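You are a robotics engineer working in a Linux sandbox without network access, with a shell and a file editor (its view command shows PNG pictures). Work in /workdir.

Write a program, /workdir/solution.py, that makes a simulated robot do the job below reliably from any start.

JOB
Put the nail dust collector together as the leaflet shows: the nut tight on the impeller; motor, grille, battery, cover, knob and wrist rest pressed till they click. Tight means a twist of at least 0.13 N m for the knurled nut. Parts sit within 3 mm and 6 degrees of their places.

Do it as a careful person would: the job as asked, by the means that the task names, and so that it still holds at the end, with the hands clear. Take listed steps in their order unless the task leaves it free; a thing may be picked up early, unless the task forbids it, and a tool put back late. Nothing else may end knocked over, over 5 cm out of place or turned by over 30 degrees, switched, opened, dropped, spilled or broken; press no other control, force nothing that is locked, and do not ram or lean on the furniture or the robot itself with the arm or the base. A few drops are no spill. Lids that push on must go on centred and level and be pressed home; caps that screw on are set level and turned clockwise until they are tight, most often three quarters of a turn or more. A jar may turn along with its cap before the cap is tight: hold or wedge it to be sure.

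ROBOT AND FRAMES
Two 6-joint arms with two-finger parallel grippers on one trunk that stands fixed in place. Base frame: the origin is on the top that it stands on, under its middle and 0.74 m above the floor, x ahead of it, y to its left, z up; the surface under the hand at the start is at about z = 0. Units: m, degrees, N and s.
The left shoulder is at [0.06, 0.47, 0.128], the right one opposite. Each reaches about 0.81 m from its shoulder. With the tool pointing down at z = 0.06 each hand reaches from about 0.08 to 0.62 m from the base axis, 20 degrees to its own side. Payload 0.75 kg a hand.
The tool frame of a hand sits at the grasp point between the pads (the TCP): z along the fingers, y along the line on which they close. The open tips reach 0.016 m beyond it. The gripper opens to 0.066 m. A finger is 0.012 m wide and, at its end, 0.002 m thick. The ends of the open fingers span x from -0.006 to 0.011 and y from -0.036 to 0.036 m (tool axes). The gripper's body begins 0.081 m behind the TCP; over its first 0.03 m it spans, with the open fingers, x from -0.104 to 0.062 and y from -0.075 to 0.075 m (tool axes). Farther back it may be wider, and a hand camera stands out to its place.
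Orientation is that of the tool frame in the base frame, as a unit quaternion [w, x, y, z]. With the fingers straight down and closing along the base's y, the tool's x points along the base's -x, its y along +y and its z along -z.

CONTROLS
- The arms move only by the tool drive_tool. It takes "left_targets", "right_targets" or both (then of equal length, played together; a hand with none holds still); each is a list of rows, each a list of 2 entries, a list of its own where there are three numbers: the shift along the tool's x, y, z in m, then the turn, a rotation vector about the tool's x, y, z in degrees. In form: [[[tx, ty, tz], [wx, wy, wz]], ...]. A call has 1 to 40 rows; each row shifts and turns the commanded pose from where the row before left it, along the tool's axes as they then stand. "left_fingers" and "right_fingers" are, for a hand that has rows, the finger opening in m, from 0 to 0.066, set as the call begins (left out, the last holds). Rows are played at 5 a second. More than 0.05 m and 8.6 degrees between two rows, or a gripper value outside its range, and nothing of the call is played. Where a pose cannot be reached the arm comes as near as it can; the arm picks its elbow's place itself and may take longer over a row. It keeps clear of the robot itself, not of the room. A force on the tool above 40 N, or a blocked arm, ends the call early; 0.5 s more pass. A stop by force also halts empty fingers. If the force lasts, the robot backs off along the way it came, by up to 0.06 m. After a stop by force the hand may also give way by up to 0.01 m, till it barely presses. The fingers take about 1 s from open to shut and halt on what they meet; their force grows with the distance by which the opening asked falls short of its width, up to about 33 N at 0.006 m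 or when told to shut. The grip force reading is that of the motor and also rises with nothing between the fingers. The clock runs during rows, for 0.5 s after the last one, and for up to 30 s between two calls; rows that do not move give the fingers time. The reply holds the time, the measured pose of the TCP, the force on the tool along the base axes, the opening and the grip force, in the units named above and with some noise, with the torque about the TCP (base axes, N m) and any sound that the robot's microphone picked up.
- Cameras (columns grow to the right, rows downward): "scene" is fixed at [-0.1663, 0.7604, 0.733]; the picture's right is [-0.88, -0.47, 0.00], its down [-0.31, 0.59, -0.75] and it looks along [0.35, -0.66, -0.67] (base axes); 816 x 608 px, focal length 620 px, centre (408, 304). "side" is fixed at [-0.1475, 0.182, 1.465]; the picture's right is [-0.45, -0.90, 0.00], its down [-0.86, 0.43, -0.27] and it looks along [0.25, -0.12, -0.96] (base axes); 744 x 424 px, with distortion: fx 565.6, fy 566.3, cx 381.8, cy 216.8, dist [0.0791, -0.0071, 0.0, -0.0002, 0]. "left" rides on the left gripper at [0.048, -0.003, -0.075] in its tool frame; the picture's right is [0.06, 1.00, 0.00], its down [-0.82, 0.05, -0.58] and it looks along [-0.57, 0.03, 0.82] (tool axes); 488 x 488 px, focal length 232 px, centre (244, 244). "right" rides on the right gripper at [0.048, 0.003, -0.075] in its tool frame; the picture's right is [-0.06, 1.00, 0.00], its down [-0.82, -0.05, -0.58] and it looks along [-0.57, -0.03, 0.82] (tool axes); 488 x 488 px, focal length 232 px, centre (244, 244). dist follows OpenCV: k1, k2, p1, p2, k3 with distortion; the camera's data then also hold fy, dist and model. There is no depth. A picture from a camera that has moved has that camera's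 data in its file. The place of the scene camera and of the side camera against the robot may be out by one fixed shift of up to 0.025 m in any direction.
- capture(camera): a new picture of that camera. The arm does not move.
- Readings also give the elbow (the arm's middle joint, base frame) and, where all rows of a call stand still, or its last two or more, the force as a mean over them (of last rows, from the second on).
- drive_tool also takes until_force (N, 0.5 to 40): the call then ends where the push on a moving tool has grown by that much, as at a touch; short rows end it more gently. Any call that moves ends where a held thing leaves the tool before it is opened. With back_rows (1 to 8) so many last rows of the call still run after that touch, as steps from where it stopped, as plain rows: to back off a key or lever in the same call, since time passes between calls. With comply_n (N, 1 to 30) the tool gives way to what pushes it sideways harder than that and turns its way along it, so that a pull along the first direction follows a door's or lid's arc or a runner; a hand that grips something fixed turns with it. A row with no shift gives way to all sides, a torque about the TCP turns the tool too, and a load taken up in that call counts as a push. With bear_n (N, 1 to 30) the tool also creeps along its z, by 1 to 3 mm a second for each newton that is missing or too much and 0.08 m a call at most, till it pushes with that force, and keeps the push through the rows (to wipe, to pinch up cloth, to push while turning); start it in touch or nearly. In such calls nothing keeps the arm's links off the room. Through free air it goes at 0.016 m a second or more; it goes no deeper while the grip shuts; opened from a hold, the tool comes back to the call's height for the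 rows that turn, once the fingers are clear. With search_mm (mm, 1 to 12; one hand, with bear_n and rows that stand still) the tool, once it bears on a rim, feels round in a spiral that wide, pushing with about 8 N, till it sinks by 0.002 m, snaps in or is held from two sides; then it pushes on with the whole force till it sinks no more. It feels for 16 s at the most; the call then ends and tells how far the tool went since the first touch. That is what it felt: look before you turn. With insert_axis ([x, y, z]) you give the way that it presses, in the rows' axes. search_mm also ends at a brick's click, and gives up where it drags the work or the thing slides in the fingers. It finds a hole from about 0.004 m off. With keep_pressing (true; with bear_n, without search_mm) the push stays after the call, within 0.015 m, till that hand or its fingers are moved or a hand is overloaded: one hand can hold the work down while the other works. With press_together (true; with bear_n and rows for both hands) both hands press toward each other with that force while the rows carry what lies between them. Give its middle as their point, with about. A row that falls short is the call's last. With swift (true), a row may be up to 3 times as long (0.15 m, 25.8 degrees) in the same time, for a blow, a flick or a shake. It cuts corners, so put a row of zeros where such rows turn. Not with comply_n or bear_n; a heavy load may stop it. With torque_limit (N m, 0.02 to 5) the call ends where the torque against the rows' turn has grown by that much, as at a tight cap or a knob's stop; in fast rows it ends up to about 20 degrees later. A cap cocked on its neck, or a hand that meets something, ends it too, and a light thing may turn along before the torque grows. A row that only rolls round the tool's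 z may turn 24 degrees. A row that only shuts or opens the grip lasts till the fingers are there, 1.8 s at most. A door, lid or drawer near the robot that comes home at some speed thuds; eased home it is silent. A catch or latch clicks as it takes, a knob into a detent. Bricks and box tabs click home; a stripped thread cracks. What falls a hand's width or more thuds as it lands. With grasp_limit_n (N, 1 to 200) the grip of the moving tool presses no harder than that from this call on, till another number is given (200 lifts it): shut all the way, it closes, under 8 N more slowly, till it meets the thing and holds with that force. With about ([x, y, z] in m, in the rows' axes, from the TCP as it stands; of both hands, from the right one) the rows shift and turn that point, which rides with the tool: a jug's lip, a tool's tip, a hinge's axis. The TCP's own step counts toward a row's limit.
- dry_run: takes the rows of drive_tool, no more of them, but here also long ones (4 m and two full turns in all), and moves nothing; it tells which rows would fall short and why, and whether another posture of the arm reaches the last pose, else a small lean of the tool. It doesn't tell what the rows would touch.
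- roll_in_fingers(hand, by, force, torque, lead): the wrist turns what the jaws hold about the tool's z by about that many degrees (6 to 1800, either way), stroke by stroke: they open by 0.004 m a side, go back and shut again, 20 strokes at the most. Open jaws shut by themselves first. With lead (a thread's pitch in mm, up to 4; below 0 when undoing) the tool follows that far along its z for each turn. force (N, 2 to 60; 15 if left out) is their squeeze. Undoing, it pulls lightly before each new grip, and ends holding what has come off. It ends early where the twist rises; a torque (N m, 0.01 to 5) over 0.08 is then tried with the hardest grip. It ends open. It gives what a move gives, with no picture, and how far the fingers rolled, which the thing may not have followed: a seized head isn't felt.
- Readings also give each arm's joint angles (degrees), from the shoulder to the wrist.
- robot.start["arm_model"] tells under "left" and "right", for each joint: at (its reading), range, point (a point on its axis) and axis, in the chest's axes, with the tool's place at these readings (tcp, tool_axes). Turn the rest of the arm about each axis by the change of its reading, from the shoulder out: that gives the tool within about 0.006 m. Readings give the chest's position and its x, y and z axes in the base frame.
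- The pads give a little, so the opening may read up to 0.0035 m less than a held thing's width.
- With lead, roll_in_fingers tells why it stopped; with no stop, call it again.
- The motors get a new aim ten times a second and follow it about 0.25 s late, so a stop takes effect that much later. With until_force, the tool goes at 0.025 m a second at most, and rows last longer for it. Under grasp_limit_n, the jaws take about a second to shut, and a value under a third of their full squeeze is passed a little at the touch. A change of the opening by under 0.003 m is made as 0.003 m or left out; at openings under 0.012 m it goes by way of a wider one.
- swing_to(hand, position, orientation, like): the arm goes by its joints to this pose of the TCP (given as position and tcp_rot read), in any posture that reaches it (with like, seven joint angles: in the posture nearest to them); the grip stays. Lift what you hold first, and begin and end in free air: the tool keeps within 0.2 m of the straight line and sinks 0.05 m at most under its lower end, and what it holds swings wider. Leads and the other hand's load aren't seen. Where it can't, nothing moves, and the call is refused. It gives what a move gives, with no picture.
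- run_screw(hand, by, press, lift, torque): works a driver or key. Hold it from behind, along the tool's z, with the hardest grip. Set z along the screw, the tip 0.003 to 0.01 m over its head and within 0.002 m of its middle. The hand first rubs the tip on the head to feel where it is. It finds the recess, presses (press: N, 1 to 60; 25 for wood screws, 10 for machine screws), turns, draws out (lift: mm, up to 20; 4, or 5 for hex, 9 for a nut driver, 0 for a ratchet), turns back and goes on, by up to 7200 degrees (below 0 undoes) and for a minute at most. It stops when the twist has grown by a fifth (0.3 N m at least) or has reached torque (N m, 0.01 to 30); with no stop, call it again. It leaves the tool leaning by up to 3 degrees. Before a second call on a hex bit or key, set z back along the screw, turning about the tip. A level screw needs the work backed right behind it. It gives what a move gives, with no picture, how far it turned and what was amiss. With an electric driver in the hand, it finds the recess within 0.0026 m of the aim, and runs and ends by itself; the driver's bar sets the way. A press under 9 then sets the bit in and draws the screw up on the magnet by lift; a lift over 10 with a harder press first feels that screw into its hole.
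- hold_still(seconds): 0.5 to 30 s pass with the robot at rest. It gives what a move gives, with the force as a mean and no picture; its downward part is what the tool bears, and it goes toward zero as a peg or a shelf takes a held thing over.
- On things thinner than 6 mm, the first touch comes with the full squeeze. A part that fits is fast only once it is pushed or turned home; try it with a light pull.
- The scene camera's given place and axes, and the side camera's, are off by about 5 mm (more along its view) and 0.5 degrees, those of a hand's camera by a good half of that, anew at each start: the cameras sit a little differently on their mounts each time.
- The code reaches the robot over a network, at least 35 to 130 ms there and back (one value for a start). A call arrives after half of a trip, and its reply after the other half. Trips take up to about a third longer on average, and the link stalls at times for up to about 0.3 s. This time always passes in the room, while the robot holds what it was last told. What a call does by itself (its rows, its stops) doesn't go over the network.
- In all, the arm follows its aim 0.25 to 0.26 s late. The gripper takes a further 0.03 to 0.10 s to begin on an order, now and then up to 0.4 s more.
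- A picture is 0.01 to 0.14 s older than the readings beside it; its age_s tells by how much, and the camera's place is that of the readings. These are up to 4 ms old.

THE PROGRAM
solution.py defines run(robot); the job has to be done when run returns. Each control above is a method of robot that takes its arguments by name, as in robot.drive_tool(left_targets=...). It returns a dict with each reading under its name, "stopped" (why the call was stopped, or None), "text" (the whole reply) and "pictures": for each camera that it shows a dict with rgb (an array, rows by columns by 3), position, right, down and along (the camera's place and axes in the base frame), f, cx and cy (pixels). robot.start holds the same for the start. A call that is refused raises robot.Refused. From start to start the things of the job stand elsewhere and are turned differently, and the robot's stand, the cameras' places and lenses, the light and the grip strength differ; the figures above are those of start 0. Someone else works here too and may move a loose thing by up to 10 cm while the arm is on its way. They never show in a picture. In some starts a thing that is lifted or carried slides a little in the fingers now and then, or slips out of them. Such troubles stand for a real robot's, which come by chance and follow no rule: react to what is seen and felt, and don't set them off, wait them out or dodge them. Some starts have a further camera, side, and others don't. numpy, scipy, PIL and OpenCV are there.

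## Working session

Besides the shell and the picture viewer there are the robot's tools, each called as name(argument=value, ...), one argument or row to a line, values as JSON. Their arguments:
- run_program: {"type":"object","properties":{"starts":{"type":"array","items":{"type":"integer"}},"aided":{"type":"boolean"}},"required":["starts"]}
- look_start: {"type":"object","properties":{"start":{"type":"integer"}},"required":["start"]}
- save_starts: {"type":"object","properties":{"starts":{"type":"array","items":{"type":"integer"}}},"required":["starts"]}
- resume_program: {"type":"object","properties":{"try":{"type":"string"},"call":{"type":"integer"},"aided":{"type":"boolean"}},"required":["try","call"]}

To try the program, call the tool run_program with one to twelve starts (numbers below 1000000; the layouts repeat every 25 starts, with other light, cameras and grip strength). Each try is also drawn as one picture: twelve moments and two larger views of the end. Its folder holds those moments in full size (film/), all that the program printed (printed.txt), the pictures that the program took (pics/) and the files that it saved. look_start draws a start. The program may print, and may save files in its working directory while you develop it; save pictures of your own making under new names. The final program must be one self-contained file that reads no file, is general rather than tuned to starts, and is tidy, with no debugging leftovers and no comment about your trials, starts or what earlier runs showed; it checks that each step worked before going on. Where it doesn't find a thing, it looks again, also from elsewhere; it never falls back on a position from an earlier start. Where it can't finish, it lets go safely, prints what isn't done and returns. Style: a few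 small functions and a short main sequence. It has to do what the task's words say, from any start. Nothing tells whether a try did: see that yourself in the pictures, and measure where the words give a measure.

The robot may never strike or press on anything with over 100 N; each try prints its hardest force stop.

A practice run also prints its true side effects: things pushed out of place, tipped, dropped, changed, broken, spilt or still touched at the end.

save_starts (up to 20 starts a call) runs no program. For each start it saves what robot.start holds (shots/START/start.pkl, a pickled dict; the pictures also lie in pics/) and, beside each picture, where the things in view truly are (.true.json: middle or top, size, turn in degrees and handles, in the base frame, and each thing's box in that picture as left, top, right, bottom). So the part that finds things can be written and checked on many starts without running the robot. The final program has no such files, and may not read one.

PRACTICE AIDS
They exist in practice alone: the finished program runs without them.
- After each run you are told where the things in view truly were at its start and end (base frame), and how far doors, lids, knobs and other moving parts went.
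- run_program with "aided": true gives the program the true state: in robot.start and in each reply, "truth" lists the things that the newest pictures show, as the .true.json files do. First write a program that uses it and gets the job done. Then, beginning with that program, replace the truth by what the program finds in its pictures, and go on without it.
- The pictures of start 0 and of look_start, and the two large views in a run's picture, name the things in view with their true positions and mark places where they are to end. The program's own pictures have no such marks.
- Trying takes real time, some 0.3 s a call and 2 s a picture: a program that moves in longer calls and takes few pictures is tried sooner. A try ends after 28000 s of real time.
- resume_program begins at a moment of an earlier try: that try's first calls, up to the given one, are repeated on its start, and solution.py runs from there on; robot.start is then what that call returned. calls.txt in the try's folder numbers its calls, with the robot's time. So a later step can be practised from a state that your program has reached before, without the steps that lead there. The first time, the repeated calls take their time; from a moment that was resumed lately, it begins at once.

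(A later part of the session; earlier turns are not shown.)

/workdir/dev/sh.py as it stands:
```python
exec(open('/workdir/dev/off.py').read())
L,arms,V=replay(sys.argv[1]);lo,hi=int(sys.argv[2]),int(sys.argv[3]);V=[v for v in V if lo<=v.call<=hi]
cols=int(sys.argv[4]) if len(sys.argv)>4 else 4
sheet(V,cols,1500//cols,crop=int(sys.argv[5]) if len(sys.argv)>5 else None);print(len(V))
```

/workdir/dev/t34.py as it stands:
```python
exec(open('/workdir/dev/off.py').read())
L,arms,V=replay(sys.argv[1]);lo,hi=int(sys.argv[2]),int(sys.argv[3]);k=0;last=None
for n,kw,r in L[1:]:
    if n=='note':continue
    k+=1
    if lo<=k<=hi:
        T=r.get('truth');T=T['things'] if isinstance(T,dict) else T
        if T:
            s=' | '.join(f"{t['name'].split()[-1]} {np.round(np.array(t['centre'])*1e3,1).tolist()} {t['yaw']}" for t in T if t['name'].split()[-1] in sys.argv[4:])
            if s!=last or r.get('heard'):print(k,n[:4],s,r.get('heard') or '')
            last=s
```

run_program(
  starts=[2,5,9,13,16,19],
  aided=true,
)

```text
start 2: the program ran to its end; ended at 1049 s after 410 calls; force stops 0; side effects: none; picture: runs/030_start2/film.png
truly, at the start (base frame, m): fan impeller middle [0.388, 0.235, 0.006], turned -97.0 degrees; pleated filter middle [0.208, 0.275, 0.013], turned 161.0 degrees; fan motor middle [0.406, -0.141, 0.015], turned -76.0 degrees; knurled nut middle [0.271, -0.41, 0.005], turned 12.0 degrees; intake grille middle [0.4, 0.428, 0.009], turned -160.0 degrees; battery pack middle [0.14, -0.171, 0.021], turned 84.0 degrees; battery cover middle [0.231, -0.219, 0.008], turned -165.0 degrees; fan knob middle [0.225, -0.363, 0.008], turned -46.0 degrees; wrist rest middle [0.454, -0.285, 0.013], turned -5.0 degrees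; dust collector housing middle [0.26, 0.0, 0.041], turned -90.0 degrees; dust collector leaflet middle [0.6, -0.008, 0.133], turned -91.0 degrees
truly, at the end (base frame, m): fan impeller middle [0.388, 0.235, 0.006], turned -97.0 degrees; pleated filter middle [0.208, 0.275, 0.013], turned 161.0 degrees; fan motor middle [0.24, 0.03, 0.026], turned -1.0 degrees; knurled nut middle [0.272, -0.409, 0.005], turned 12.0 degrees; intake grille middle [0.4, 0.428, 0.009], turned -160.0 degrees; battery pack middle [0.14, -0.171, 0.021], turned 84.0 degrees; battery cover middle [0.231, -0.219, 0.008], turned -165.0 degrees; fan knob middle [0.225, -0.363, 0.008], turned -46.0 degrees; wrist rest middle [0.652, -0.451, 0.013], turned -179.0 degrees

rest r 6.6 over 38 call 52 z 1.0 inv True; over from 67; Trouble with the rest: it slipped out of the fingers.

SEARCH; 
rest r 6.4 over 38 call 101 z 1.0 inv True; over from 116; opening 38.0 3.3; 
rest r 6.4 over 38 call 127 z 1.0 inv True; over from 140; opening 38.0 3.7; 
rest r 6.4 over 38 call 151 z 1.0 inv True; over from 164; opening 37.8 4.0; Not done: (legs).

SHAFT 183; Not done: (it slipped out of the fingers).

SEARCH; 
motor r 10.9 aside 29 call 230 z -0.5 inv False; 
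motor r 4.7 seat 29 call 249 z 1.0 inv False; 
DROP 260 [221. 38. 106.]; 
SEARCH; Trouble with the motor: no hand can get at it.

SEARCH; 
motor l 5.6 aside 29 906; 
motor l 4.4 seat 29 945; tap [0.4 1. -1.5]; in [0.3 0.2 3.8]; SHOVE [-0.3 0.5 1.9] False; tap [-0.4 -0.1 -4. ]; in [-0.3 -0.1 1.9]; p 18; snap thud; 
calls 410 time 1049 cpu 318 MB 362

start 5: the program ran to its end; ended at 933 s after 374 calls; force stops 0; side effects: none; picture: runs/030_start5/film.png
truly, at the start (base frame, m): fan impeller middle [0.368, 0.201, 0.006], turned 155.0 degrees; pleated filter middle [0.076, 0.159, 0.013], turned -49.0 degrees; fan motor middle [0.202, -0.275, 0.015], turned 168.0 degrees; knurled nut middle [0.408, -0.278, 0.005], turned -69.0 degrees; intake grille middle [0.286, 0.436, 0.009], turned 98.0 degrees; battery pack middle [0.485, 0.014, 0.021], turned -12.0 degrees; battery cover middle [0.353, -0.2, 0.008], turned 178.0 degrees; fan knob middle [0.492, -0.151, 0.008], turned 7.0 degrees; wrist rest middle [0.493, -0.275, 0.013], turned 108.0 degrees; dust collector housing middle [0.31, 0.0, 0.041], turned -90.0 degrees; dust collector leaflet middle [0.658, 0.057, 0.133], turned -89.0 degrees
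truly, at the end (base frame, m): fan impeller middle [0.368, 0.201, 0.006], turned 155.0 degrees; pleated filter middle [0.076, 0.159, 0.013], turned -49.0 degrees; fan motor middle [0.29, 0.03, 0.026], turned -1.0 degrees; knurled nut middle [0.408, -0.278, 0.005], turned -69.0 degrees; intake grille middle [0.286, 0.436, 0.009], turned 98.0 degrees; battery pack middle [0.485, 0.014, 0.021], turned -12.0 degrees; battery cover middle [0.353, -0.2, 0.008], turned 178.0 degrees; fan knob middle [0.492, -0.151, 0.008], turned 7.0 degrees; wrist rest middle [0.314, -0.387, 0.02], turned -30.0 degrees

rest r 7.3 over 38 call 52 z 1.0 inv True; over from 66; opening 37.7 4.1; 
rest r 1.6 seat 38 call 75 z 1.0 inv False; 
DROP 93 [290. -400.  88.]; 
SEARCH; 
rest r 5.5 aside 26 call 125 z 0.2 inv False; 
rest r 5.4 aside 26 call 144 z 0.0 inv False; 
rest r 5.4 aside 26 call 164 z 0.0 inv False; 
rest r 5.4 aside 26 call 185 z -0.2 inv False; Not done: (legs).

SHAFT 209; Not done: (it slipped out of the fingers).

SEARCH; 
motor r 9.3 aside 29 call 253 z -0.5 inv False; 
motor r 5.0 seat 29 call 269 z 1.0 inv False; 
DROP 279 [296. 42. 84.]; 
SEARCH; 
motor l 6.0 aside 29 840; 
motor l 4.6 seat 29 880; tap [-0.4 0.3 -5.1]; in [-0.2 -0.1 0.5]; p 18; snap ; 
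calls 374 time 933 cpu 304 MB 365

start 9: the program ran to its end; ended at 726 s after 277 calls; force stops 0; side effects: none; picture: runs/030_start9/film.png
truly, at the start (base frame, m): fan impeller middle [0.332, 0.257, 0.006], turned -119.0 degrees; pleated filter middle [0.11, 0.169, 0.013], turned -168.0 degrees; fan motor middle [0.474, -0.093, 0.015], turned -123.0 degrees; knurled nut middle [0.228, -0.159, 0.005], turned -44.0 degrees; intake grille middle [0.285, 0.5, 0.009], turned -148.0 degrees; battery pack middle [0.221, -0.329, 0.021], turned 48.0 degrees; battery cover middle [0.35, -0.172, 0.008], turned -107.0 degrees; fan knob middle [0.015, -0.139, 0.008], turned -116.0 degrees; wrist rest middle [0.391, -0.32, 0.013], turned -99.0 degrees; dust collector housing middle [0.31, 0.0, 0.041], turned -90.0 degrees; dust collector leaflet middle [0.645, 0.095, 0.133], turned -89.0 degrees
truly, at the end (base frame, m): fan impeller middle [0.332, 0.257, 0.006], turned -119.0 degrees; pleated filter middle [0.11, 0.169, 0.013], turned -168.0 degrees; fan motor middle [0.29, 0.03, 0.026], turned -1.0 degrees; knurled nut middle [0.228, -0.159, 0.005], turned -44.0 degrees; intake grille middle [0.285, 0.5, 0.009], turned -148.0 degrees; battery pack middle [0.221, -0.329, 0.021], turned 47.0 degrees; battery cover middle [0.35, -0.172, 0.008], turned -107.0 degrees; fan knob middle [0.015, -0.139, 0.008], turned -116.0 degrees; wrist rest middle [0.245, -0.383, 0.019], turned -152.0 degrees

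rest r 7.0 over 38 call 52 z 1.0 inv True; over from 65; opening 38.5 3.6; 
rest r 2.9 seat 38 call 74 z 1.0 inv False; Not done: (it lies askew in the fingers).

SHAFT 95; Not done: (it lies askew in the fingers).

motor r 7.8 aside 29 call 108 z -0.1 inv False; Trouble with the motor: the right arm was held up.

motor r 5.0 seat 29 call 126 z 1.0 inv False; 
DROP 137 [279. 22. 86.]; 
SEARCH; 
motor l 5.9 aside 29 505; 
motor l 4.3 seat 29 545; Trouble with the motor: it slipped out of the fingers.

SEARCH; 
motor l 4.3 seat 29 669; tap [0.2 0.4 -5.7]; in [0.2 0.3 0.3]; p 18; snap ; 
calls 277 time 726 cpu 245 MB 361

start 13: the program ran to its end; ended at 769 s after 288 calls; force stops 0; side effects: none; picture: runs/030_start13/film.png
truly, at the start (base frame, m): fan impeller middle [0.34, 0.206, 0.006], turned -79.0 degrees; pleated filter middle [0.178, 0.249, 0.013], turned 17.0 degrees; fan motor middle [0.307, -0.325, 0.015], turned 52.0 degrees; knurled nut middle [0.104, -0.164, 0.005], turned 178.0 degrees; intake grille middle [0.375, 0.382, 0.009], turned 106.0 degrees; battery pack middle [0.219, -0.347, 0.021], turned -141.0 degrees; battery cover middle [0.022, -0.248, 0.008], turned 43.0 degrees; fan knob middle [0.331, -0.208, 0.008], turned 44.0 degrees; wrist rest middle [0.361, -0.066, 0.013], turned 88.0 degrees; dust collector housing middle [0.21, 0.0, 0.041], turned -90.0 degrees; dust collector leaflet middle [0.519, 0.015, 0.133], turned -90.0 degrees
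truly, at the end (base frame, m): fan impeller middle [0.34, 0.206, 0.006], turned -79.0 degrees; pleated filter middle [0.178, 0.249, 0.013], turned 17.0 degrees; fan motor middle [0.19, 0.03, 0.026], turned 0.0 degrees; knurled nut middle [0.104, -0.164, 0.005], turned 178.0 degrees; intake grille middle [0.375, 0.382, 0.009], turned 106.0 degrees; battery pack middle [0.219, -0.347, 0.021], turned -141.0 degrees; battery cover middle [0.022, -0.248, 0.008], turned 43.0 degrees; fan knob middle [0.331, -0.208, 0.008], turned 44.0 degrees; wrist rest middle [0.372, -0.455, 0.02], turned -29.0 degrees

rest r 5.7 over 38 call 52 z 1.0 inv True; over from 68; opening 41.2 4.0; 
rest r 2.3 seat 38 call 77 z 1.0 inv False; 
DROP 91 [415. -400.  88.]; 
SEARCH; 
rest r 3.9 aside 26 call 123 z -0.2 inv False; 
rest r 0.3 seat 38 call 140 z 1.0 inv False; 
SHAFT 144; opening 4.8; 
motor r 7.7 aside 29 call 168 z -0.1 inv False; 
motor r 4.4 seat 29 call 186 z 1.0 inv False; 
DROP 196 [174. 30. 99.]; 
SEARCH; 
motor l 7.2 aside 29 679; 
motor l 4.6 seat 29 715; tap [0.1 0.5 -4.9]; in [0.3 0.3 0.1]; p 18; snap ; 
calls 288 time 769 cpu 270 MB 369

start 16: the program ran to its end; ended at 964 s after 362 calls; force stops 0; side effects: none; picture: runs/030_start16/film.png
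truly, at the start (base frame, m): fan impeller middle [0.385, 0.309, 0.006], turned -94.0 degrees; pleated filter middle [0.207, 0.285, 0.013], turned 95.0 degrees; fan motor middle [0.123, 0.014, 0.015], turned 179.0 degrees; knurled nut middle [0.187, -0.086, 0.005], turned 118.0 degrees; intake grille middle [0.38, 0.501, 0.009], turned 62.0 degrees; battery pack middle [0.354, -0.28, 0.021], turned -73.0 degrees; battery cover middle [0.287, -0.168, 0.008], turned -150.0 degrees; fan knob middle [0.389, -0.145, 0.008], turned 106.0 degrees; wrist rest middle [0.473, -0.096, 0.013], turned 87.0 degrees; dust collector housing middle [0.31, 0.05, 0.041], turned -90.0 degrees; dust collector leaflet middle [0.623, 0.05, 0.133], turned -86.0 degrees
truly, at the end (base frame, m): fan impeller middle [0.385, 0.309, 0.006], turned -94.0 degrees; pleated filter middle [0.207, 0.285, 0.013], turned 95.0 degrees; fan motor middle [0.29, 0.08, 0.026], turned 179.0 degrees; knurled nut middle [0.187, -0.086, 0.005], turned 118.0 degrees; intake grille middle [0.38, 0.501, 0.009], turned 62.0 degrees; battery pack middle [0.354, -0.28, 0.021], turned -73.0 degrees; battery cover middle [0.287, -0.168, 0.008], turned -150.0 degrees; fan knob middle [0.389, -0.145, 0.008], turned 106.0 degrees; wrist rest middle [0.263, -0.436, 0.013], turned 178.0 degrees

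rest r 8.6 over 38 call 52 z 1.0 inv True; over from 68; Trouble with the rest: it slipped out of the fingers.

SEARCH; 
rest r 8.1 over 38 call 104 z 1.0 inv True; over from 117; opening 37.8 3.4; 
rest r 8.0 over 38 call 126 z 1.0 inv True; over from 140; Trouble with the rest: it slipped out of the fingers.

SEARCH; 
rest r 8.0 over 38 call 174 z 1.0 inv True; over from 188; Trouble with the rest: it slipped out of the fingers.
Not done: (legs).

SEARCH; 
SHAFT 229; Not done: (it lies askew in the fingers).

motor l 9.7 aside 29 call 243 z -0.1 inv False; 
motor l 4.4 seat 29 call 261 z 1.0 inv False; 
DROP 271 [280. 97. 98.]; 
SEARCH; 
motor l 7.0 aside 29 869; 
motor l 4.2 seat 29 907; tap [0.1 0.3 -5.3]; in [0.1 0.2 0.6]; p 18; thudsnap ; 
calls 362 time 964 cpu 311 MB 368

start 19: the program ran to its end; ended at 935 s after 331 calls; force stops 0; side effects: none; picture: runs/030_start19/film.png
truly, at the start (base frame, m): fan impeller middle [0.369, 0.17, 0.006], turned -64.0 degrees; pleated filter middle [0.196, 0.17, 0.013], turned 134.0 degrees; fan motor middle [0.299, -0.373, 0.015], turned 107.0 degrees; knurled nut middle [0.099, -0.334, 0.005], turned 25.0 degrees; intake grille middle [0.469, 0.39, 0.009], turned -53.0 degrees; battery pack middle [0.419, -0.304, 0.021], turned 128.0 degrees; battery cover middle [0.218, -0.416, 0.008], turned -79.0 degrees; fan knob middle [0.304, -0.256, 0.008], turned 12.0 degrees; wrist rest middle [0.458, -0.439, 0.013], turned 147.0 degrees; dust collector housing middle [0.31, -0.1, 0.041], turned -90.0 degrees; dust collector leaflet middle [0.625, -0.015, 0.133], turned -92.0 degrees
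truly, at the end (base frame, m): fan impeller middle [0.369, 0.17, 0.006], turned -64.0 degrees; pleated filter middle [0.196, 0.17, 0.013], turned 134.0 degrees; fan motor middle [0.29, -0.07, 0.026], turned 0.0 degrees; knurled nut middle [0.099, -0.334, 0.005], turned 25.0 degrees; intake grille middle [0.469, 0.39, 0.009], turned -53.0 degrees; battery pack middle [0.419, -0.304, 0.021], turned 128.0 degrees; battery cover middle [0.218, -0.416, 0.008], turned -79.0 degrees; fan knob middle [0.304, -0.256, 0.008], turned 12.0 degrees; wrist rest middle [0.078, -0.19, 0.013], turned -122.0 degrees; dust collector housing middle [0.31, -0.1, 0.041], turned -90.0 degrees

rest r 5.8 over 38 call 53 z 1.0 inv True; over from 68; opening 37.9 3.3; 
SEARCH; 
rest r 0.4 seat 38 call 109 z 1.0 inv False; 
DROP 121 [90. -200.  88.]; 
SEARCH; 
rest r 0.2 seat 38 call 156 z 1.0 inv False; 
SHAFT 160; opening 5.0; 
motor r 7.5 aside 29 call 179 z -0.1 inv False; 
motor r 4.4 seat 29 call 196 z 1.0 inv False; 
DROP 207 [283. -72. 76.]; 
SEARCH; Trouble with the motor: no hand can get at it.

SEARCH; 
motor r 5.5 aside 29 837; 
motor r 4.7 seat 29 874; tap [-0.5 -0.2 -6.2]; in [-0.3 -0.1 -0.3]; p 18;  snap; 
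calls 331 time 935 cpu 317 MB 368
```

```bash
cd /workdir; for s in 2 5 9 13 16 19; do echo == $s; python dev/t34.py 030_start$s 50 230 rest | head -24; done
```

```text
== 2
50 capt rest [454.0, -285.0, 13.0] -5.0 
62 driv rest [452.0, -287.0, 111.0] -5.0 
64 driv rest [342.0, -399.0, 123.0] 0.0 
66 driv rest [337.0, -395.0, 32.0] 1.0 
67 driv rest [339.0, -395.0, 21.0] 1.0 
68 driv rest [340.0, -395.0, 19.0] 1.0 
69 driv rest [590.0, -406.0, 13.0] -175.0 
109 driv rest [590.0, -405.0, 13.0] -175.0 
111 driv rest [587.0, -405.0, 109.0] -175.0 
113 driv rest [342.0, -449.0, 124.0] -180.0 
115 driv rest [339.0, -447.0, 29.0] -179.0 
116 driv rest [341.0, -445.0, 13.0] -178.0 
118 driv rest [651.0, -448.0, 13.0] -178.0 
133 driv rest [651.0, -447.0, 13.0] -178.0 
135 driv rest [647.0, -448.0, 105.0] -178.0 
137 driv rest [344.0, -448.0, 123.0] -179.0 
139 driv rest [341.0, -447.0, 32.0] -179.0 
140 driv rest [339.0, -447.0, 14.0] -179.0 
141 driv rest [339.0, -447.0, 13.0] -179.0 
142 driv rest [660.0, -450.0, 13.0] -179.0 
159 driv rest [656.0, -450.0, 106.0] -180.0 
161 driv rest [342.0, -446.0, 126.0] -179.0 
163 driv rest [340.0, -450.0, 32.0] -179.0 
164 driv rest [339.0, -446.0, 14.0] -179.0 
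== 5
50 capt rest [493.0, -275.0, 13.0] 108.0 
61 driv rest [491.0, -276.0, 113.0] 108.0 
63 driv rest [497.0, -424.0, 123.0] 0.0 
65 driv rest [502.0, -424.0, 36.0] 0.0 
66 driv rest [500.0, -426.0, 15.0] 0.0 
67 driv rest [499.0, -426.0, 14.0] 0.0 
68 driv rest [252.0, -424.0, 13.0] 0.0 
87 driv rest [252.0, -423.0, 13.0] 1.0 
89 driv rest [248.0, -424.0, 119.0] 0.0 
91 driv rest [300.0, -436.0, 89.0] -15.0 
92 driv rest [298.0, -415.0, 91.0] -24.0 
93 driv rest [310.0, -384.0, 19.0] -24.0 
131 driv rest [310.0, -383.0, 19.0] -24.0 
133 driv rest [307.0, -384.0, 106.0] -24.0 
135 driv rest [313.0, -369.0, 116.0] 60.0 
137 driv rest [313.0, -368.0, 45.0] 60.0 
138 driv rest [310.0, -368.0, 23.0] 60.0 
139 driv rest [306.0, -366.0, 20.0] 60.0 
140 driv rest [302.0, -363.0, 19.0] 60.0 
153 driv rest [298.0, -365.0, 101.0] 60.0 
155 driv rest [316.0, -387.0, 113.0] -31.0 
157 driv rest [317.0, -383.0, 44.0] -31.0 
158 driv rest [315.0, -384.0, 22.0] -30.0 
159 driv rest [313.0, -387.0, 20.0] -30.0 
== 9
50 capt rest [391.0, -320.0, 13.0] -99.0 
60 driv rest [389.0, -321.0, 113.0] -99.0 
62 driv rest [460.0, -288.0, 121.0] -150.0 
64 driv rest [462.0, -283.0, 33.0] -150.0 
65 driv rest [461.0, -285.0, 13.0] -150.0 
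66 driv rest [462.0, -285.0, 13.0] -150.0 
67 driv rest [248.0, -410.0, 13.0] -147.0 
84 driv rest [248.0, -409.0, 13.0] -147.0 
86 driv rest [247.0, -410.0, 116.0] -147.0 
88 driv rest [248.0, -410.0, 116.0] -147.0 
89 driv rest [245.0, -383.0, 19.0] -152.0 
== 13
50 capt rest [361.0, -66.0, 13.0] 88.0 
61 driv rest [361.0, -66.0, 13.0] 89.0 
63 driv rest [360.0, -68.0, 112.0] 88.0 
65 driv rest [361.0, -433.0, 122.0] 31.0 
67 driv rest [357.0, -434.0, 32.0] 30.0 
68 driv rest [357.0, -435.0, 15.0] 31.0 
69 driv rest [358.0, -436.0, 13.0] 31.0 
70 driv rest [621.0, -264.0, 14.0] 42.0 
72 driv rest [621.0, -264.0, 13.0] 43.0 
88 driv rest [621.0, -264.0, 115.0] 42.0 
90 driv rest [432.0, -404.0, 89.0] 31.0 
91 driv rest [404.0, -360.0, 19.0] 30.0 
129 driv rest [403.0, -359.0, 19.0] 30.0 
131 driv rest [402.0, -360.0, 101.0] 30.0 
133 driv rest [376.0, -455.0, 118.0] -30.0 
135 driv rest [373.0, -453.0, 41.0] -29.0 
136 driv rest [373.0, -453.0, 21.0] -29.0 
137 driv rest [372.0, -455.0, 20.0] -29.0 
== 16
50 capt rest [473.0, -96.0, 13.0] 87.0 
63 driv rest [471.0, -97.0, 107.0] 87.0 
65 driv rest [335.0, -404.0, 123.0] -1.0 
67 driv rest [332.0, -403.0, 30.0] 0.0 
68 driv rest [333.0, -404.0, 13.0] 0.0 
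70 driv rest [564.0, -400.0, 13.0] 179.0 
71 driv rest [564.0, -403.0, 113.0] 178.0 
72 driv rest [299.0, -475.0, 277.0] 179.0 
75 driv rest [299.0, -476.0, 277.0] 179.0 
77 driv rest [298.0, -476.0, 277.0] 179.0 
86 driv rest [295.0, -476.0, 13.0] 179.0 thud
112 driv rest [292.0, -477.0, 115.0] 179.0 
113 capt rest [292.0, -477.0, 116.0] 179.0 
114 driv rest [467.0, -430.0, 116.0] 180.0 
116 driv rest [467.0, -426.0, 30.0] 179.0 
117 driv rest [467.0, -426.0, 13.0] 180.0 
118 driv rest [467.0, -427.0, 13.0] 179.0 
119 driv rest [252.0, -433.0, 13.0] 180.0 
133 driv rest [252.0, -433.0, 13.0] -180.0 
135 driv rest [253.0, -433.0, 93.0] -180.0 
137 driv rest [469.0, -427.0, 93.0] 179.0 
139 driv rest [471.0, -426.0, 24.0] 176.0 
140 driv rest [467.0, -425.0, 13.0] 176.0 
141 driv rest [468.0, -425.0, 13.0] 176.0 
== 19
50 driv rest [458.0, -439.0, 13.0] 147.0 
60 driv rest [458.0, -439.0, 13.0] 146.0 
62 driv rest [454.0, -439.0, 111.0] 146.0 
64 driv rest [32.0, -198.0, 228.0] -32.0 
65 driv rest [19.0, -156.0, 124.0] -30.0 
67 driv rest [17.0, -158.0, 35.0] -30.0 
68 driv rest [16.0, -160.0, 14.0] -30.0 
69 driv rest [16.0, -160.0, 13.0] -30.0 
70 driv rest [302.0, -322.0, 15.0] -30.0 
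72 driv rest [302.0, -322.0, 13.0] -30.0 
118 driv rest [299.0, -323.0, 115.0] -29.0 
120 driv rest [100.0, -209.0, 89.0] -119.0 
121 driv rest [78.0, -190.0, 13.0] -122.0 
```

```bash
cd /workdir; python dev/sh.py 030_start5 52 205 6 >/dev/null; cp dev/m.png dev/m2.png; python dev/calls.py 030_start5 62 76
```

```text
    load rest m0.89 [-0.6  0.2  0.7] [-0.  0.  0.]
63 r 21 5.1s tips [ 572.3 -423.7  112.2] z [0.  0.8] q5 0 F [-9.2, -0.9, -2.9] T 0.07 o 37.1 32.6  
    load rest m0.86 [ 0.8 -0.1 -0.5] [-0.1  0.1 -0. ]
65 r 10 2.7s tips [ 576.6 -424.1   26.1] z [0.4 0.3] q5 0 F [-0.6, -0.3, 1.2] T -0.02 o 37.1 32.6  
66 r 8 2.1s tips [ 574.6 -425.1    4.1] z [ 0.1 -0.1] q5 0 F [0.2, 0.5, 2.5] T -0.03 o 37.1 32.4  
67 r 6 1.8s tips [ 573.7 -426.2    3.2] z [-0.1 -0.3] q5 1 F [-2.9, 0.1, 1.2] T -0.02 o 37.7 3.8 right_fingers=0.0 grasp_limit_n=2  
68 r 38 8.7s tips [ 238.3 -423.2    6.5] z [1.3 0.2] q5 9 F [0.2, -0.3, 6.8] T -0.09 o 37.7 4.1  
70 r 3 1.5s tips [ 234.1 -424.5    3.7] z [ 0.5 -0.1] q5 10 F [-1.4, -1.5, 1.5] T 0.04 o 49.9 0.1 right_fingers=0.05 grasp_limit_n=200  
71 r 10 2.5s tips [ 232.6 -425.6   95.1] z [ 1.3 -0.1] q5 9 F [0.6, 0.1, -2.5] T -0.01 o 49.9 0.0  
72 r 7 2.1s tips [ 299.6 -426.1   93.4] z [11.6 -0.2] q5 10 F [-4.1, 0.3, -0.7] T 0.0 o 65.8 0.0 right_fingers=0.066 grasp_limit_n=200  
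    measure rest m0.05 [ 315.2 -423.5   -1. ] [-0.   1.3 -1. ] [-0.  -0.   0.7] 
    near {'found': (array([[   1.  ,   -0.01,    0.  ,  245.24],
       [   0.01,    1.  ,   -0.  , -424.33],
       [  -0.  ,    0.  ,    1.  ,   -0.85],
       [   0.  ,    0.  ,    0.  ,    1.  ]]), np.float64(0.9600493348179526), np.float64(0.6842535197731282))}
74 r 8 2.8s tips [ 230.7 -425.6   97.3] z [12.6  0.2] q5 16 F [3.0, -0.5, 2.3] T 0.08 o 65.8 0.0 right_fingers=0.066 grasp_limit_n=200  
    measure rest m0.97 [ 246.2 -424.1   -0.4] [1.  0.3 0.4] [ 0.  -0.1 -0.1] 
76 r 3 1.5s tips [ 229.3 -423.4   93.4] z [11.4  0.1] q5 16 F [-1.1, -2.0, -1.2] T 0.03 o 65.8 0.1 right_fingers=0.066 grasp_limit_n=200  
```

View /workdir/dev/m2.png

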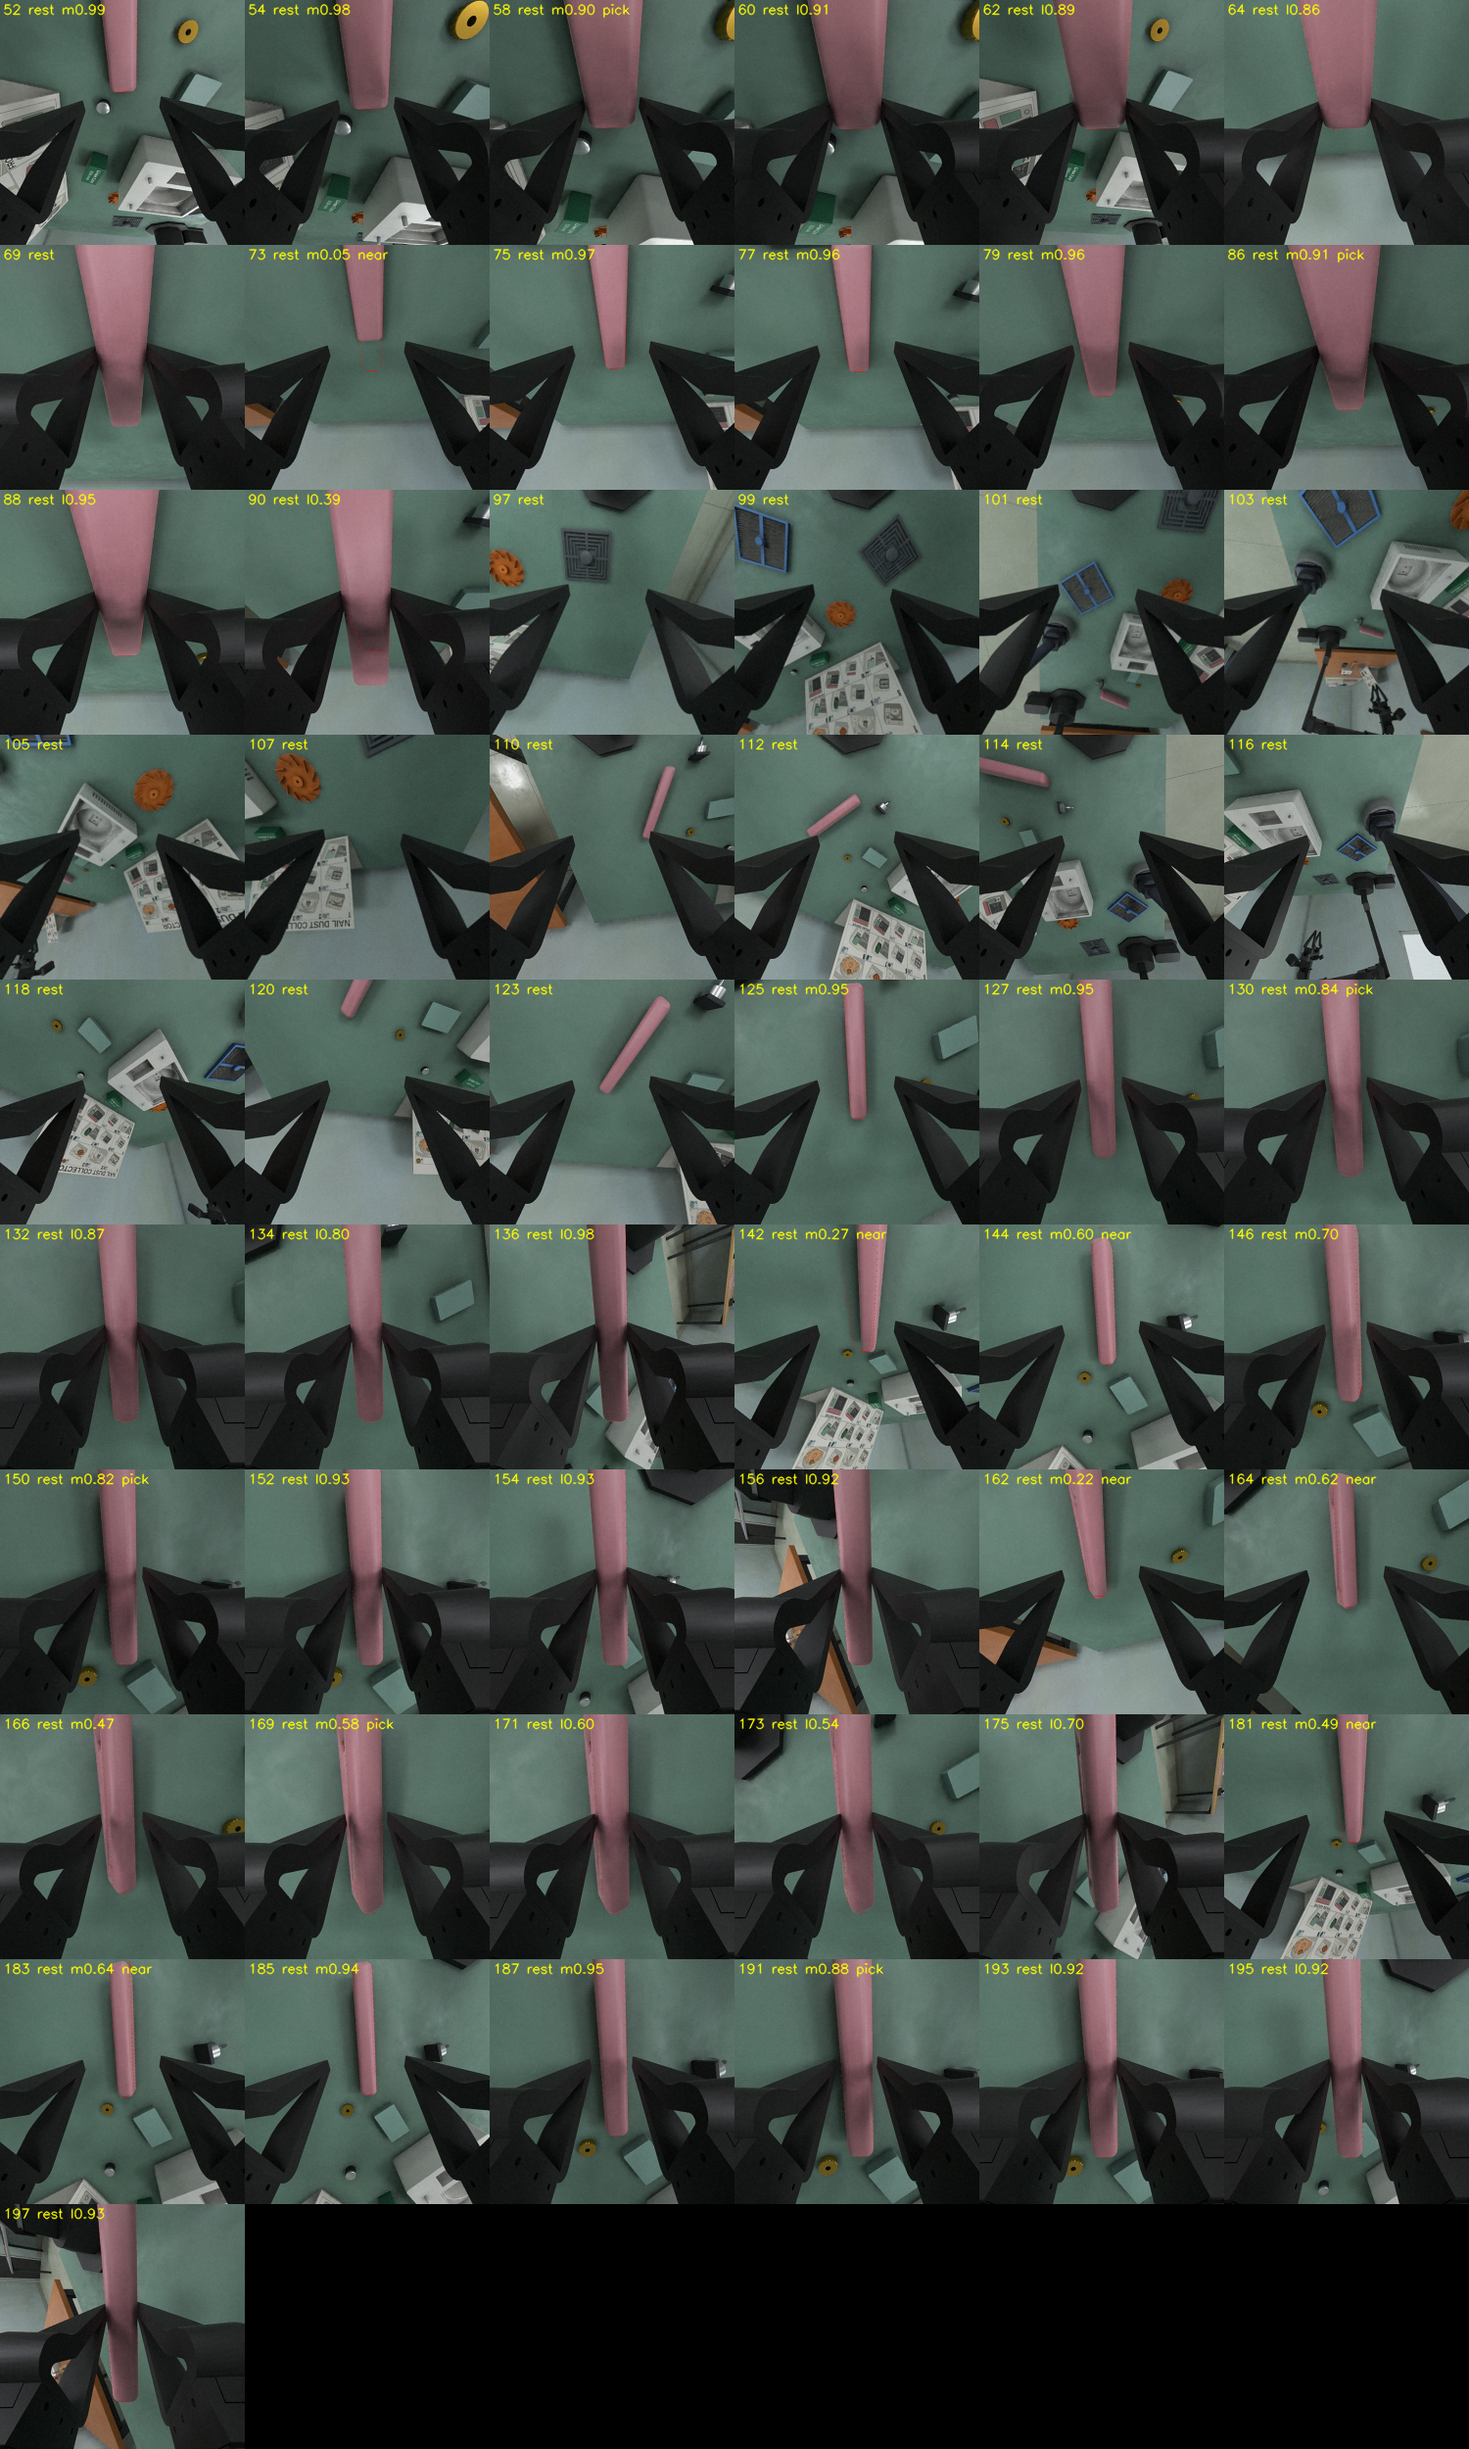

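```bash
cd /workdir; cat dev/t94.py; python dev/t94.py 020 2>&1 | tail -40; python dev/calls.py 030_start2 183 196;  python dev/calls.py 030_start9 95 122; python dev/calls.py 030_start16 229 240
```

```text
exec(open('/workdir/dev/off.py').read())
import os
for run in sorted(os.listdir('/workdir/runs')):
    if run[:3]<sys.argv[1] or not os.path.exists(f'/workdir/runs/{run}/log.pkl'):continue
    if 'slipped' not in open(f'/workdir/runs/{run}/printed.txt').read():continue
    L=readlog(run);k=0;pick=None;t0=0;t=0
    for i,(nm,kw,r) in enumerate(L[1:],1):
        if nm=='note':
            if kw['tag']=='pick':pick=(k,kw['name'],t)
            continue
        k+=1;t=r.get('time',t)
        if r.get('stopped') and 'left the tool' in r['stopped']:
            s='left' if 'left_targets' in kw else 'right'
            after=None
            for nm2,kw2,r2 in L[i+2:i+14]:
                if nm2!='note' and r2.get('truth'):
                    T=r2['truth'];T=T['things'] if isinstance(T,dict) else T
                    for x in T:
                        if x['name'].split()[-1].replace('pack','battery')==pick[1]:after=np.round(np.array(x['centre'])*1e3)
            print(run,pick[1],'calls after pick',k-pick[0],'s %.0f'%(t-pick[2]),np.round(np.array(r[s+'_position'])*1e3),'->',after,flush=True)
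022_start11 grille calls after pick 5 s 10 [342. 255. 192.] -> [339. 280.   9.]
023_start1 grille calls after pick 3 s 6 [355. 365. 128.] -> [352. 373.   9.]
024_start10 motor calls after pick 3 s 5 [  61. -151.   84.] -> [  68. -165.   12.]
024_start10 rest calls after pick 5 s 9 [ 383. -104.  134.] -> [ 509. -152.   13.]
026_start24 grille calls after pick 5 s 8 [369. 260. 149.] -> [365. 302.   9.]
027_start26 rest calls after pick 3 s 5 [ 361. -354.   78.] -> [ 365. -360.   13.]
027_start26 rest calls after pick 5 s 9 [ 378. -166.  139.] -> [ 414. -224.   19.]
028_start31 motor calls after pick 18 s 36 [289.  33.  45.] -> [290.  30.  27.]
029_start43 motor calls after pick 3 s 6 [404. -53.  96.] -> [406. -65.  12.]
029_start43 motor calls after pick 3 s 4 [296. 125.  82.] -> [296. 132.  20.]
029_start43 grille calls after pick 3 s 5 [345. 362.  77.] -> [340. 360.   9.]
029_start43 grille calls after pick 3 s 5 [  10. -223.  123.] -> [  16. -222.   14.]
029_start43 grille calls after pick 3 s 5 [  10. -223.  123.] -> [  15. -225.   14.]
029_start43 rest calls after pick 3 s 5 [ 455. -103.   82.] -> [460. -97.  13.]
030_start16 rest calls after pick 10 s 26 [ 577. -400.   30.] -> [ 298. -476.  277.]
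030_start16 rest calls after pick 10 s 24 [ 214. -430.   49.] -> [ 260. -428.   13.]
030_start16 rest calls after pick 10 s 24 [ 212. -433.   55.] -> [ 263. -436.   13.]
030_start2 rest calls after pick 10 s 24 [ 564. -409.   94.] -> [ 590. -406.   13.]
030_start9 motor calls after pick 3 s 5 [140.  23.  91.] -> [140.  28.  20.]
    measure motor m0.37 [ 401.3 -122.8   16.4] [1.7 0.4 0. ] [ 0.1 -0.   1.6] 
    near {'found': (array([[  -0.02,    0.97,    0.25,  401.26],
       [   0.08,    0.25,   -0.97, -122.78],
       [  -1.  ,   -0.  ,   -0.08,   16.55],
       [   0.  ,    0.  ,    0.  ,    1.  ]]), np.float64(0.3719996357166566), np.float64(0.11532547922760167))}
184 r 10 6.8s tips [ 407.5 -137.1   44.5] z [  4.7 -18.3] q5 -54 F [-0.2, 2.2, 2.0] T -0.07 o 16.1 0.1 right_fingers=0.016 grasp_limit_n=200  
    measure motor m0.40 [ 401.5 -123.7   16.5] [ 0.2 -0.9  0.1] [-0.1 -0.  -0.2] 
186 r 8 2.8s tips [ 405.2 -140.8   39.1] z [  4.4 -18.6] q5 -54 F [0.3, 1.0, 2.3] T -0.13 o 16.1 0.2  
187 r 8 2.2s tips [ 405.2 -140.5   41.2] z [  4.6 -18.8] q5 -54 F [-0.1, 1.6, 1.4] T -0.04 o 16.1 0.1  
188 r 10 2.6s tips [ 415.3 -156.9   16.9] z [  4.9 -19. ] q5 -54 F [2.1, 0.9, 14.3] T 0.06 o 16.5 0.8  
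    measure motor m0.45 [ 403.1 -129.4   21.1] [ 1.6 -5.7  4.6] [18.9 26.3  5. ] 
    pick {'name': 'motor', 'err': array([-6.68,  5.1 , -7.29,  0.01,  0.01,  0.01])}
190 r 6 2.4s tips [ 414.2 -155.9   12.3] z [  4.8 -18.7] q5 -54 F [2.7, 0.7, 5.9] T 0.02 o 0.0 22.9 right_fingers=0.0 grasp_limit_n=200  
192 l 3 1.3s tips [320.2 473.7 276.4] z [-9.6 -0.1] q5 -3 F [-0.9, -0.1, 0.3] T 0.01 o 66.0 0.0 left_fingers=0.066 grasp_limit_n=200  
193 r 3 1.4s tips [ 412.8 -156.4   10.6] z [  4.8 -18.8] q5 -53 F [1.4, 0.1, 4.3] T 0.11 o 12.1 0.4 right_fingers=0.012 grasp_limit_n=200  
194 r 13 3.3s tips [ 406.8 -152.   117.5] z [  4.3 -18.9] q5 -58 F [0.8, 0.9, -2.7] T -0.07 o 12.0 0.1  
195 r 21 4.9s tips [ 311.7 -466.9  279.3] z [-8.8  1.1] q5 -4 F [6.0, 0.8, 4.5] T 0.06 o 12.0 0.0  
196 l 7 2.1s tips [300.8 506.6 274.9] z [-9.5 -1.9] q5 -3 F [3.4, 0.1, 2.4] T -0.04 o 66.0 0.0 left_fingers=0.066 grasp_limit_n=200  
    measure motor m0.48 [483.8 -75.2  15.4] [-0.2 -0.1  0.5] [-0.  -0.   1.2] 
    near {'found': (array([[  0.04,   0.85,  -0.53, 483.79],
       [  0.07,  -0.53,  -0.85, -75.22],
       [ -1.  ,   0.  ,  -0.08,  15.63],
       [  0.  ,   0.  ,   0.  ,   1.  ]]), np.float64(0.48086885125669815), np.float64(0.19326191141293084))}
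96 r 10 6.7s tips [471.  -98.1  42.5] z [0.5 0.5] q5 -14 F [0.7, 0.5, 2.3] T -0.07 o 16.4 0.0 right_fingers=0.016 grasp_limit_n=200  
    measure motor m0.53 [484.2 -74.4  15. ] [ 0.4  0.8 -0.4] [ 0.  -0.  -0.1] 
98 r 8 2.7s tips [469.  -97.7  41.1] z [-0.1  0.6] q5 -15 F [-1.5, -1.5, 0.1] T 0.0 o 16.4 0.1  
99 r 10 2.6s tips [469.7 -97.9   7.7] z [0.2 0.6] q5 -15 F [0.7, -1.3, 1.8] T 0.07 o 16.4 0.2  
    measure motor m0.56 [484.7 -74.7  15. ] [ 0.6 -0.3 -0. ] [ 0.1 -0.  -0.8] 
    pick {'name': 'motor', 'err': array([-0.14,  0.36,  0.96, -0.  , -0.  , -0.  ])}
101 r 6 2.5s tips [469.8 -97.9   7.4] z [0.4 0.4] q5 -14 F [1.2, 0.6, 3.5] T 0.06 o 4.9 29.1 right_fingers=0.0 grasp_limit_n=200  
    load motor m0.12 [-0.3  0.1 -0.8] [ 0.  -0.6 -0.1]
103 l 3 1.3s tips [314.  468.5 278.9] z [-9.2 -1.5] q5 -5 F [-0.2, -0.1, 0.3] T 0.02 o 66.1 0.0 left_fingers=0.066 grasp_limit_n=200  
104 r 3 1.8s tips [469.3 -98.3   7.5] z [0.2 0.3] q5 -14 F [-4.3, -4.3, -0.5] T 0.0 o 16.8 0.0 right_fingers=0.017 grasp_limit_n=200  
105 r 14 3.3s tips [468.3 -98.2 128.1] z [-0.2  0.3] q5 -15 F [-8.4, -9.0, -2.8] T 0.06 o 16.8 0.0  
106 r 22 5.2s tips [ 315.4 -470.4  278.1] z [-9.5  0.4] q5 1 F [4.5, 0.6, 2.5] T 0.12 o 16.8 0.1  
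107 r 21 16.8s tips [466.9 -97.   90.5] z [ 8.9 13.9] q5 -17 F [-6.1, -6.0, -1.8] T 0.03 o 65.8 0.1 right_fingers=0.066 grasp_limit_n=200  
    measure motor m0.51 [484.1 -74.4  14.5] [-0.7  0.2 -0.5] [-0.1  0.   0.7] 
    near {'found': (array([[  0.03,   0.87,  -0.48, 483.84],
       [  0.07,  -0.49,  -0.87, -74.25],
       [ -1.  ,  -0.  ,  -0.08,  14.55],
       [  0.  ,   0.  ,   0.  ,   1.  ]]), np.float64(0.5012219488563283), np.float64(0.21044526770630484))}
109 r 10 6.5s tips [479.7 -83.9  40.7] z [ 9.4 14.4] q5 -18 F [-6.4, -4.7, -0.5] T 0.0 o 38.8 0.0 right_fingers=0.039 grasp_limit_n=200  
    measure motor m0.54 [483.9 -74.7  15.5] [-0.2 -0.2  1. ] [ 0.  -0.   0.3] 
111 r 8 2.6s tips [479.1 -81.9  40.7] z [ 9.2 14.8] q5 -19 F [0.6, -0.2, -0.3] T -0.02 o 38.8 0.0  
112 r 8 2.2s tips [478.3 -83.1  40.5] z [ 8.9 14.5] q5 -19 F [-0.4, -0.6, 1.1] T -0.04 o 38.8 0.1  
113 r 10 2.6s tips [484.3 -74.6  10.1] z [ 9.  14.4] q5 -19 F [-3.8, -5.4, 1.6] T 0.07 o 38.8 0.0  
    measure motor m0.58 [484.1 -74.8  15.6] [ 0.1 -0.1  0.1] [ 0.  -0.   0.3] 
    pick {'name': 'motor', 'err': array([-0.72, -0.57, -0.97,  0.  , -0.  , -0.  ])}
115 r 6 2.5s tips [484.4 -74.3   9.6] z [ 9.  14.4] q5 -19 F [-5.4, -5.5, 1.5] T 0.08 o 31.1 28.4 right_fingers=0.0 grasp_limit_n=200  
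    load motor m0.61 [-0.2 -0.1 -0.4] [ 0.1 -0.3  0.2]
117 r 11 2.9s tips [483.  -75.3  90.4] z [ 8.4 13.8] q5 -18 F [0.4, 0.2, -3.2] T 0.04 o 31.1 29.3  
    load motor m0.63 [ 0.1  0.  -0.1] [-0.  -0.  -0.2]
119 r 17 4.2s tips [ 411.6 -274.4  103. ] z [-33.8   0.4] q5 24 F [2.2, 1.4, 0.8] T 0.04 o 31.1 28.9  
    load motor m0.69 [-0.7  0.   1.3] [-0.  -3.8  0. ]
121 r 9 2.5s tips [ 412.3 -273.6   34.1] z [-37.2   0.5] q5 22 F [-6.7, -2.1, 1.0] T 0.0 o 31.1 29.1  
122 r 9 2.4s tips [ 408.3 -275.9    7.6] z [-38.2  -0.2] q5 22 F [-4.7, -1.3, 2.2] T -0.03 o 31.1 29.2  
    measure motor m0.41 [145.5  16.1  14.5] [ 0.8 -1.   0.8] [ 0.  -0.  -0.2] 
    near {'found': (None, 0.0, 0.0)}
230 l 10 3.8s tips [119.3  14.4  45.4] z [ 0.4 -0.6] q5 80 F [-0.8, -1.6, 2.1] T 0.02 o 15.8 0.0 left_fingers=0.016 grasp_limit_n=200  
    measure motor m0.43 [146.3  16.9  15.2] [0.8 0.9 0.6] [-0.   0.  -0.7] 
232 l 8 2.7s tips [121.2  16.7  40.4] z [ 0.5 -0.3] q5 79 F [0.0, -1.9, 3.3] T 0.09 o 15.8 0.1  
233 l 8 2.2s tips [118.1  18.2  40. ] z [-0.3  0.2] q5 78 F [-0.5, 2.1, -0.7] T 0.04 o 15.8 0.0  
234 l 9 2.4s tips [120.1  17.2   8.7] z [0.  0.1] q5 79 F [1.6, -0.8, 1.8] T -0.04 o 15.8 0.2  
    measure motor m0.49 [147.   16.2  14.4] [ 0.7 -0.8 -0.8] [0.  0.  0.4] 
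    pick {'name': 'motor', 'err': array([-1.28, -0.02,  0.15, -0.  , -0.01, -0.  ])}
236 l 3 2.1s tips [121.1  16.7   8.1] z [ 0.6 -0. ] q5 79 F [1.3, -4.1, 5.0] T 0.08 o 4.8 31.0 left_fingers=0.0 grasp_limit_n=200  
    load motor m0.22 [ 0.7 -0.  -0.1] [-0.  -0.1  0. ]
238 l 3 1.7s tips [120.7  17.4   6.6] z [ 0.5 -0.2] q5 79 F [0.5, -1.9, 1.9] T 0.05 o 16.9 0.1 left_fingers=0.017 grasp_limit_n=200  
239 l 14 3.4s tips [119.3  18.3 123.7] z [0.6 0.7] q5 79 F [-0.2, 1.6, -3.3] T 0.05 o 16.9 0.1  
240 l 27 6.1s tips [313.3 469.6 276.6] z [-8.8 -1.3] q5 -4 F [5.4, -1.1, 2.6] T 0.06 o 16.9 0.1  
```

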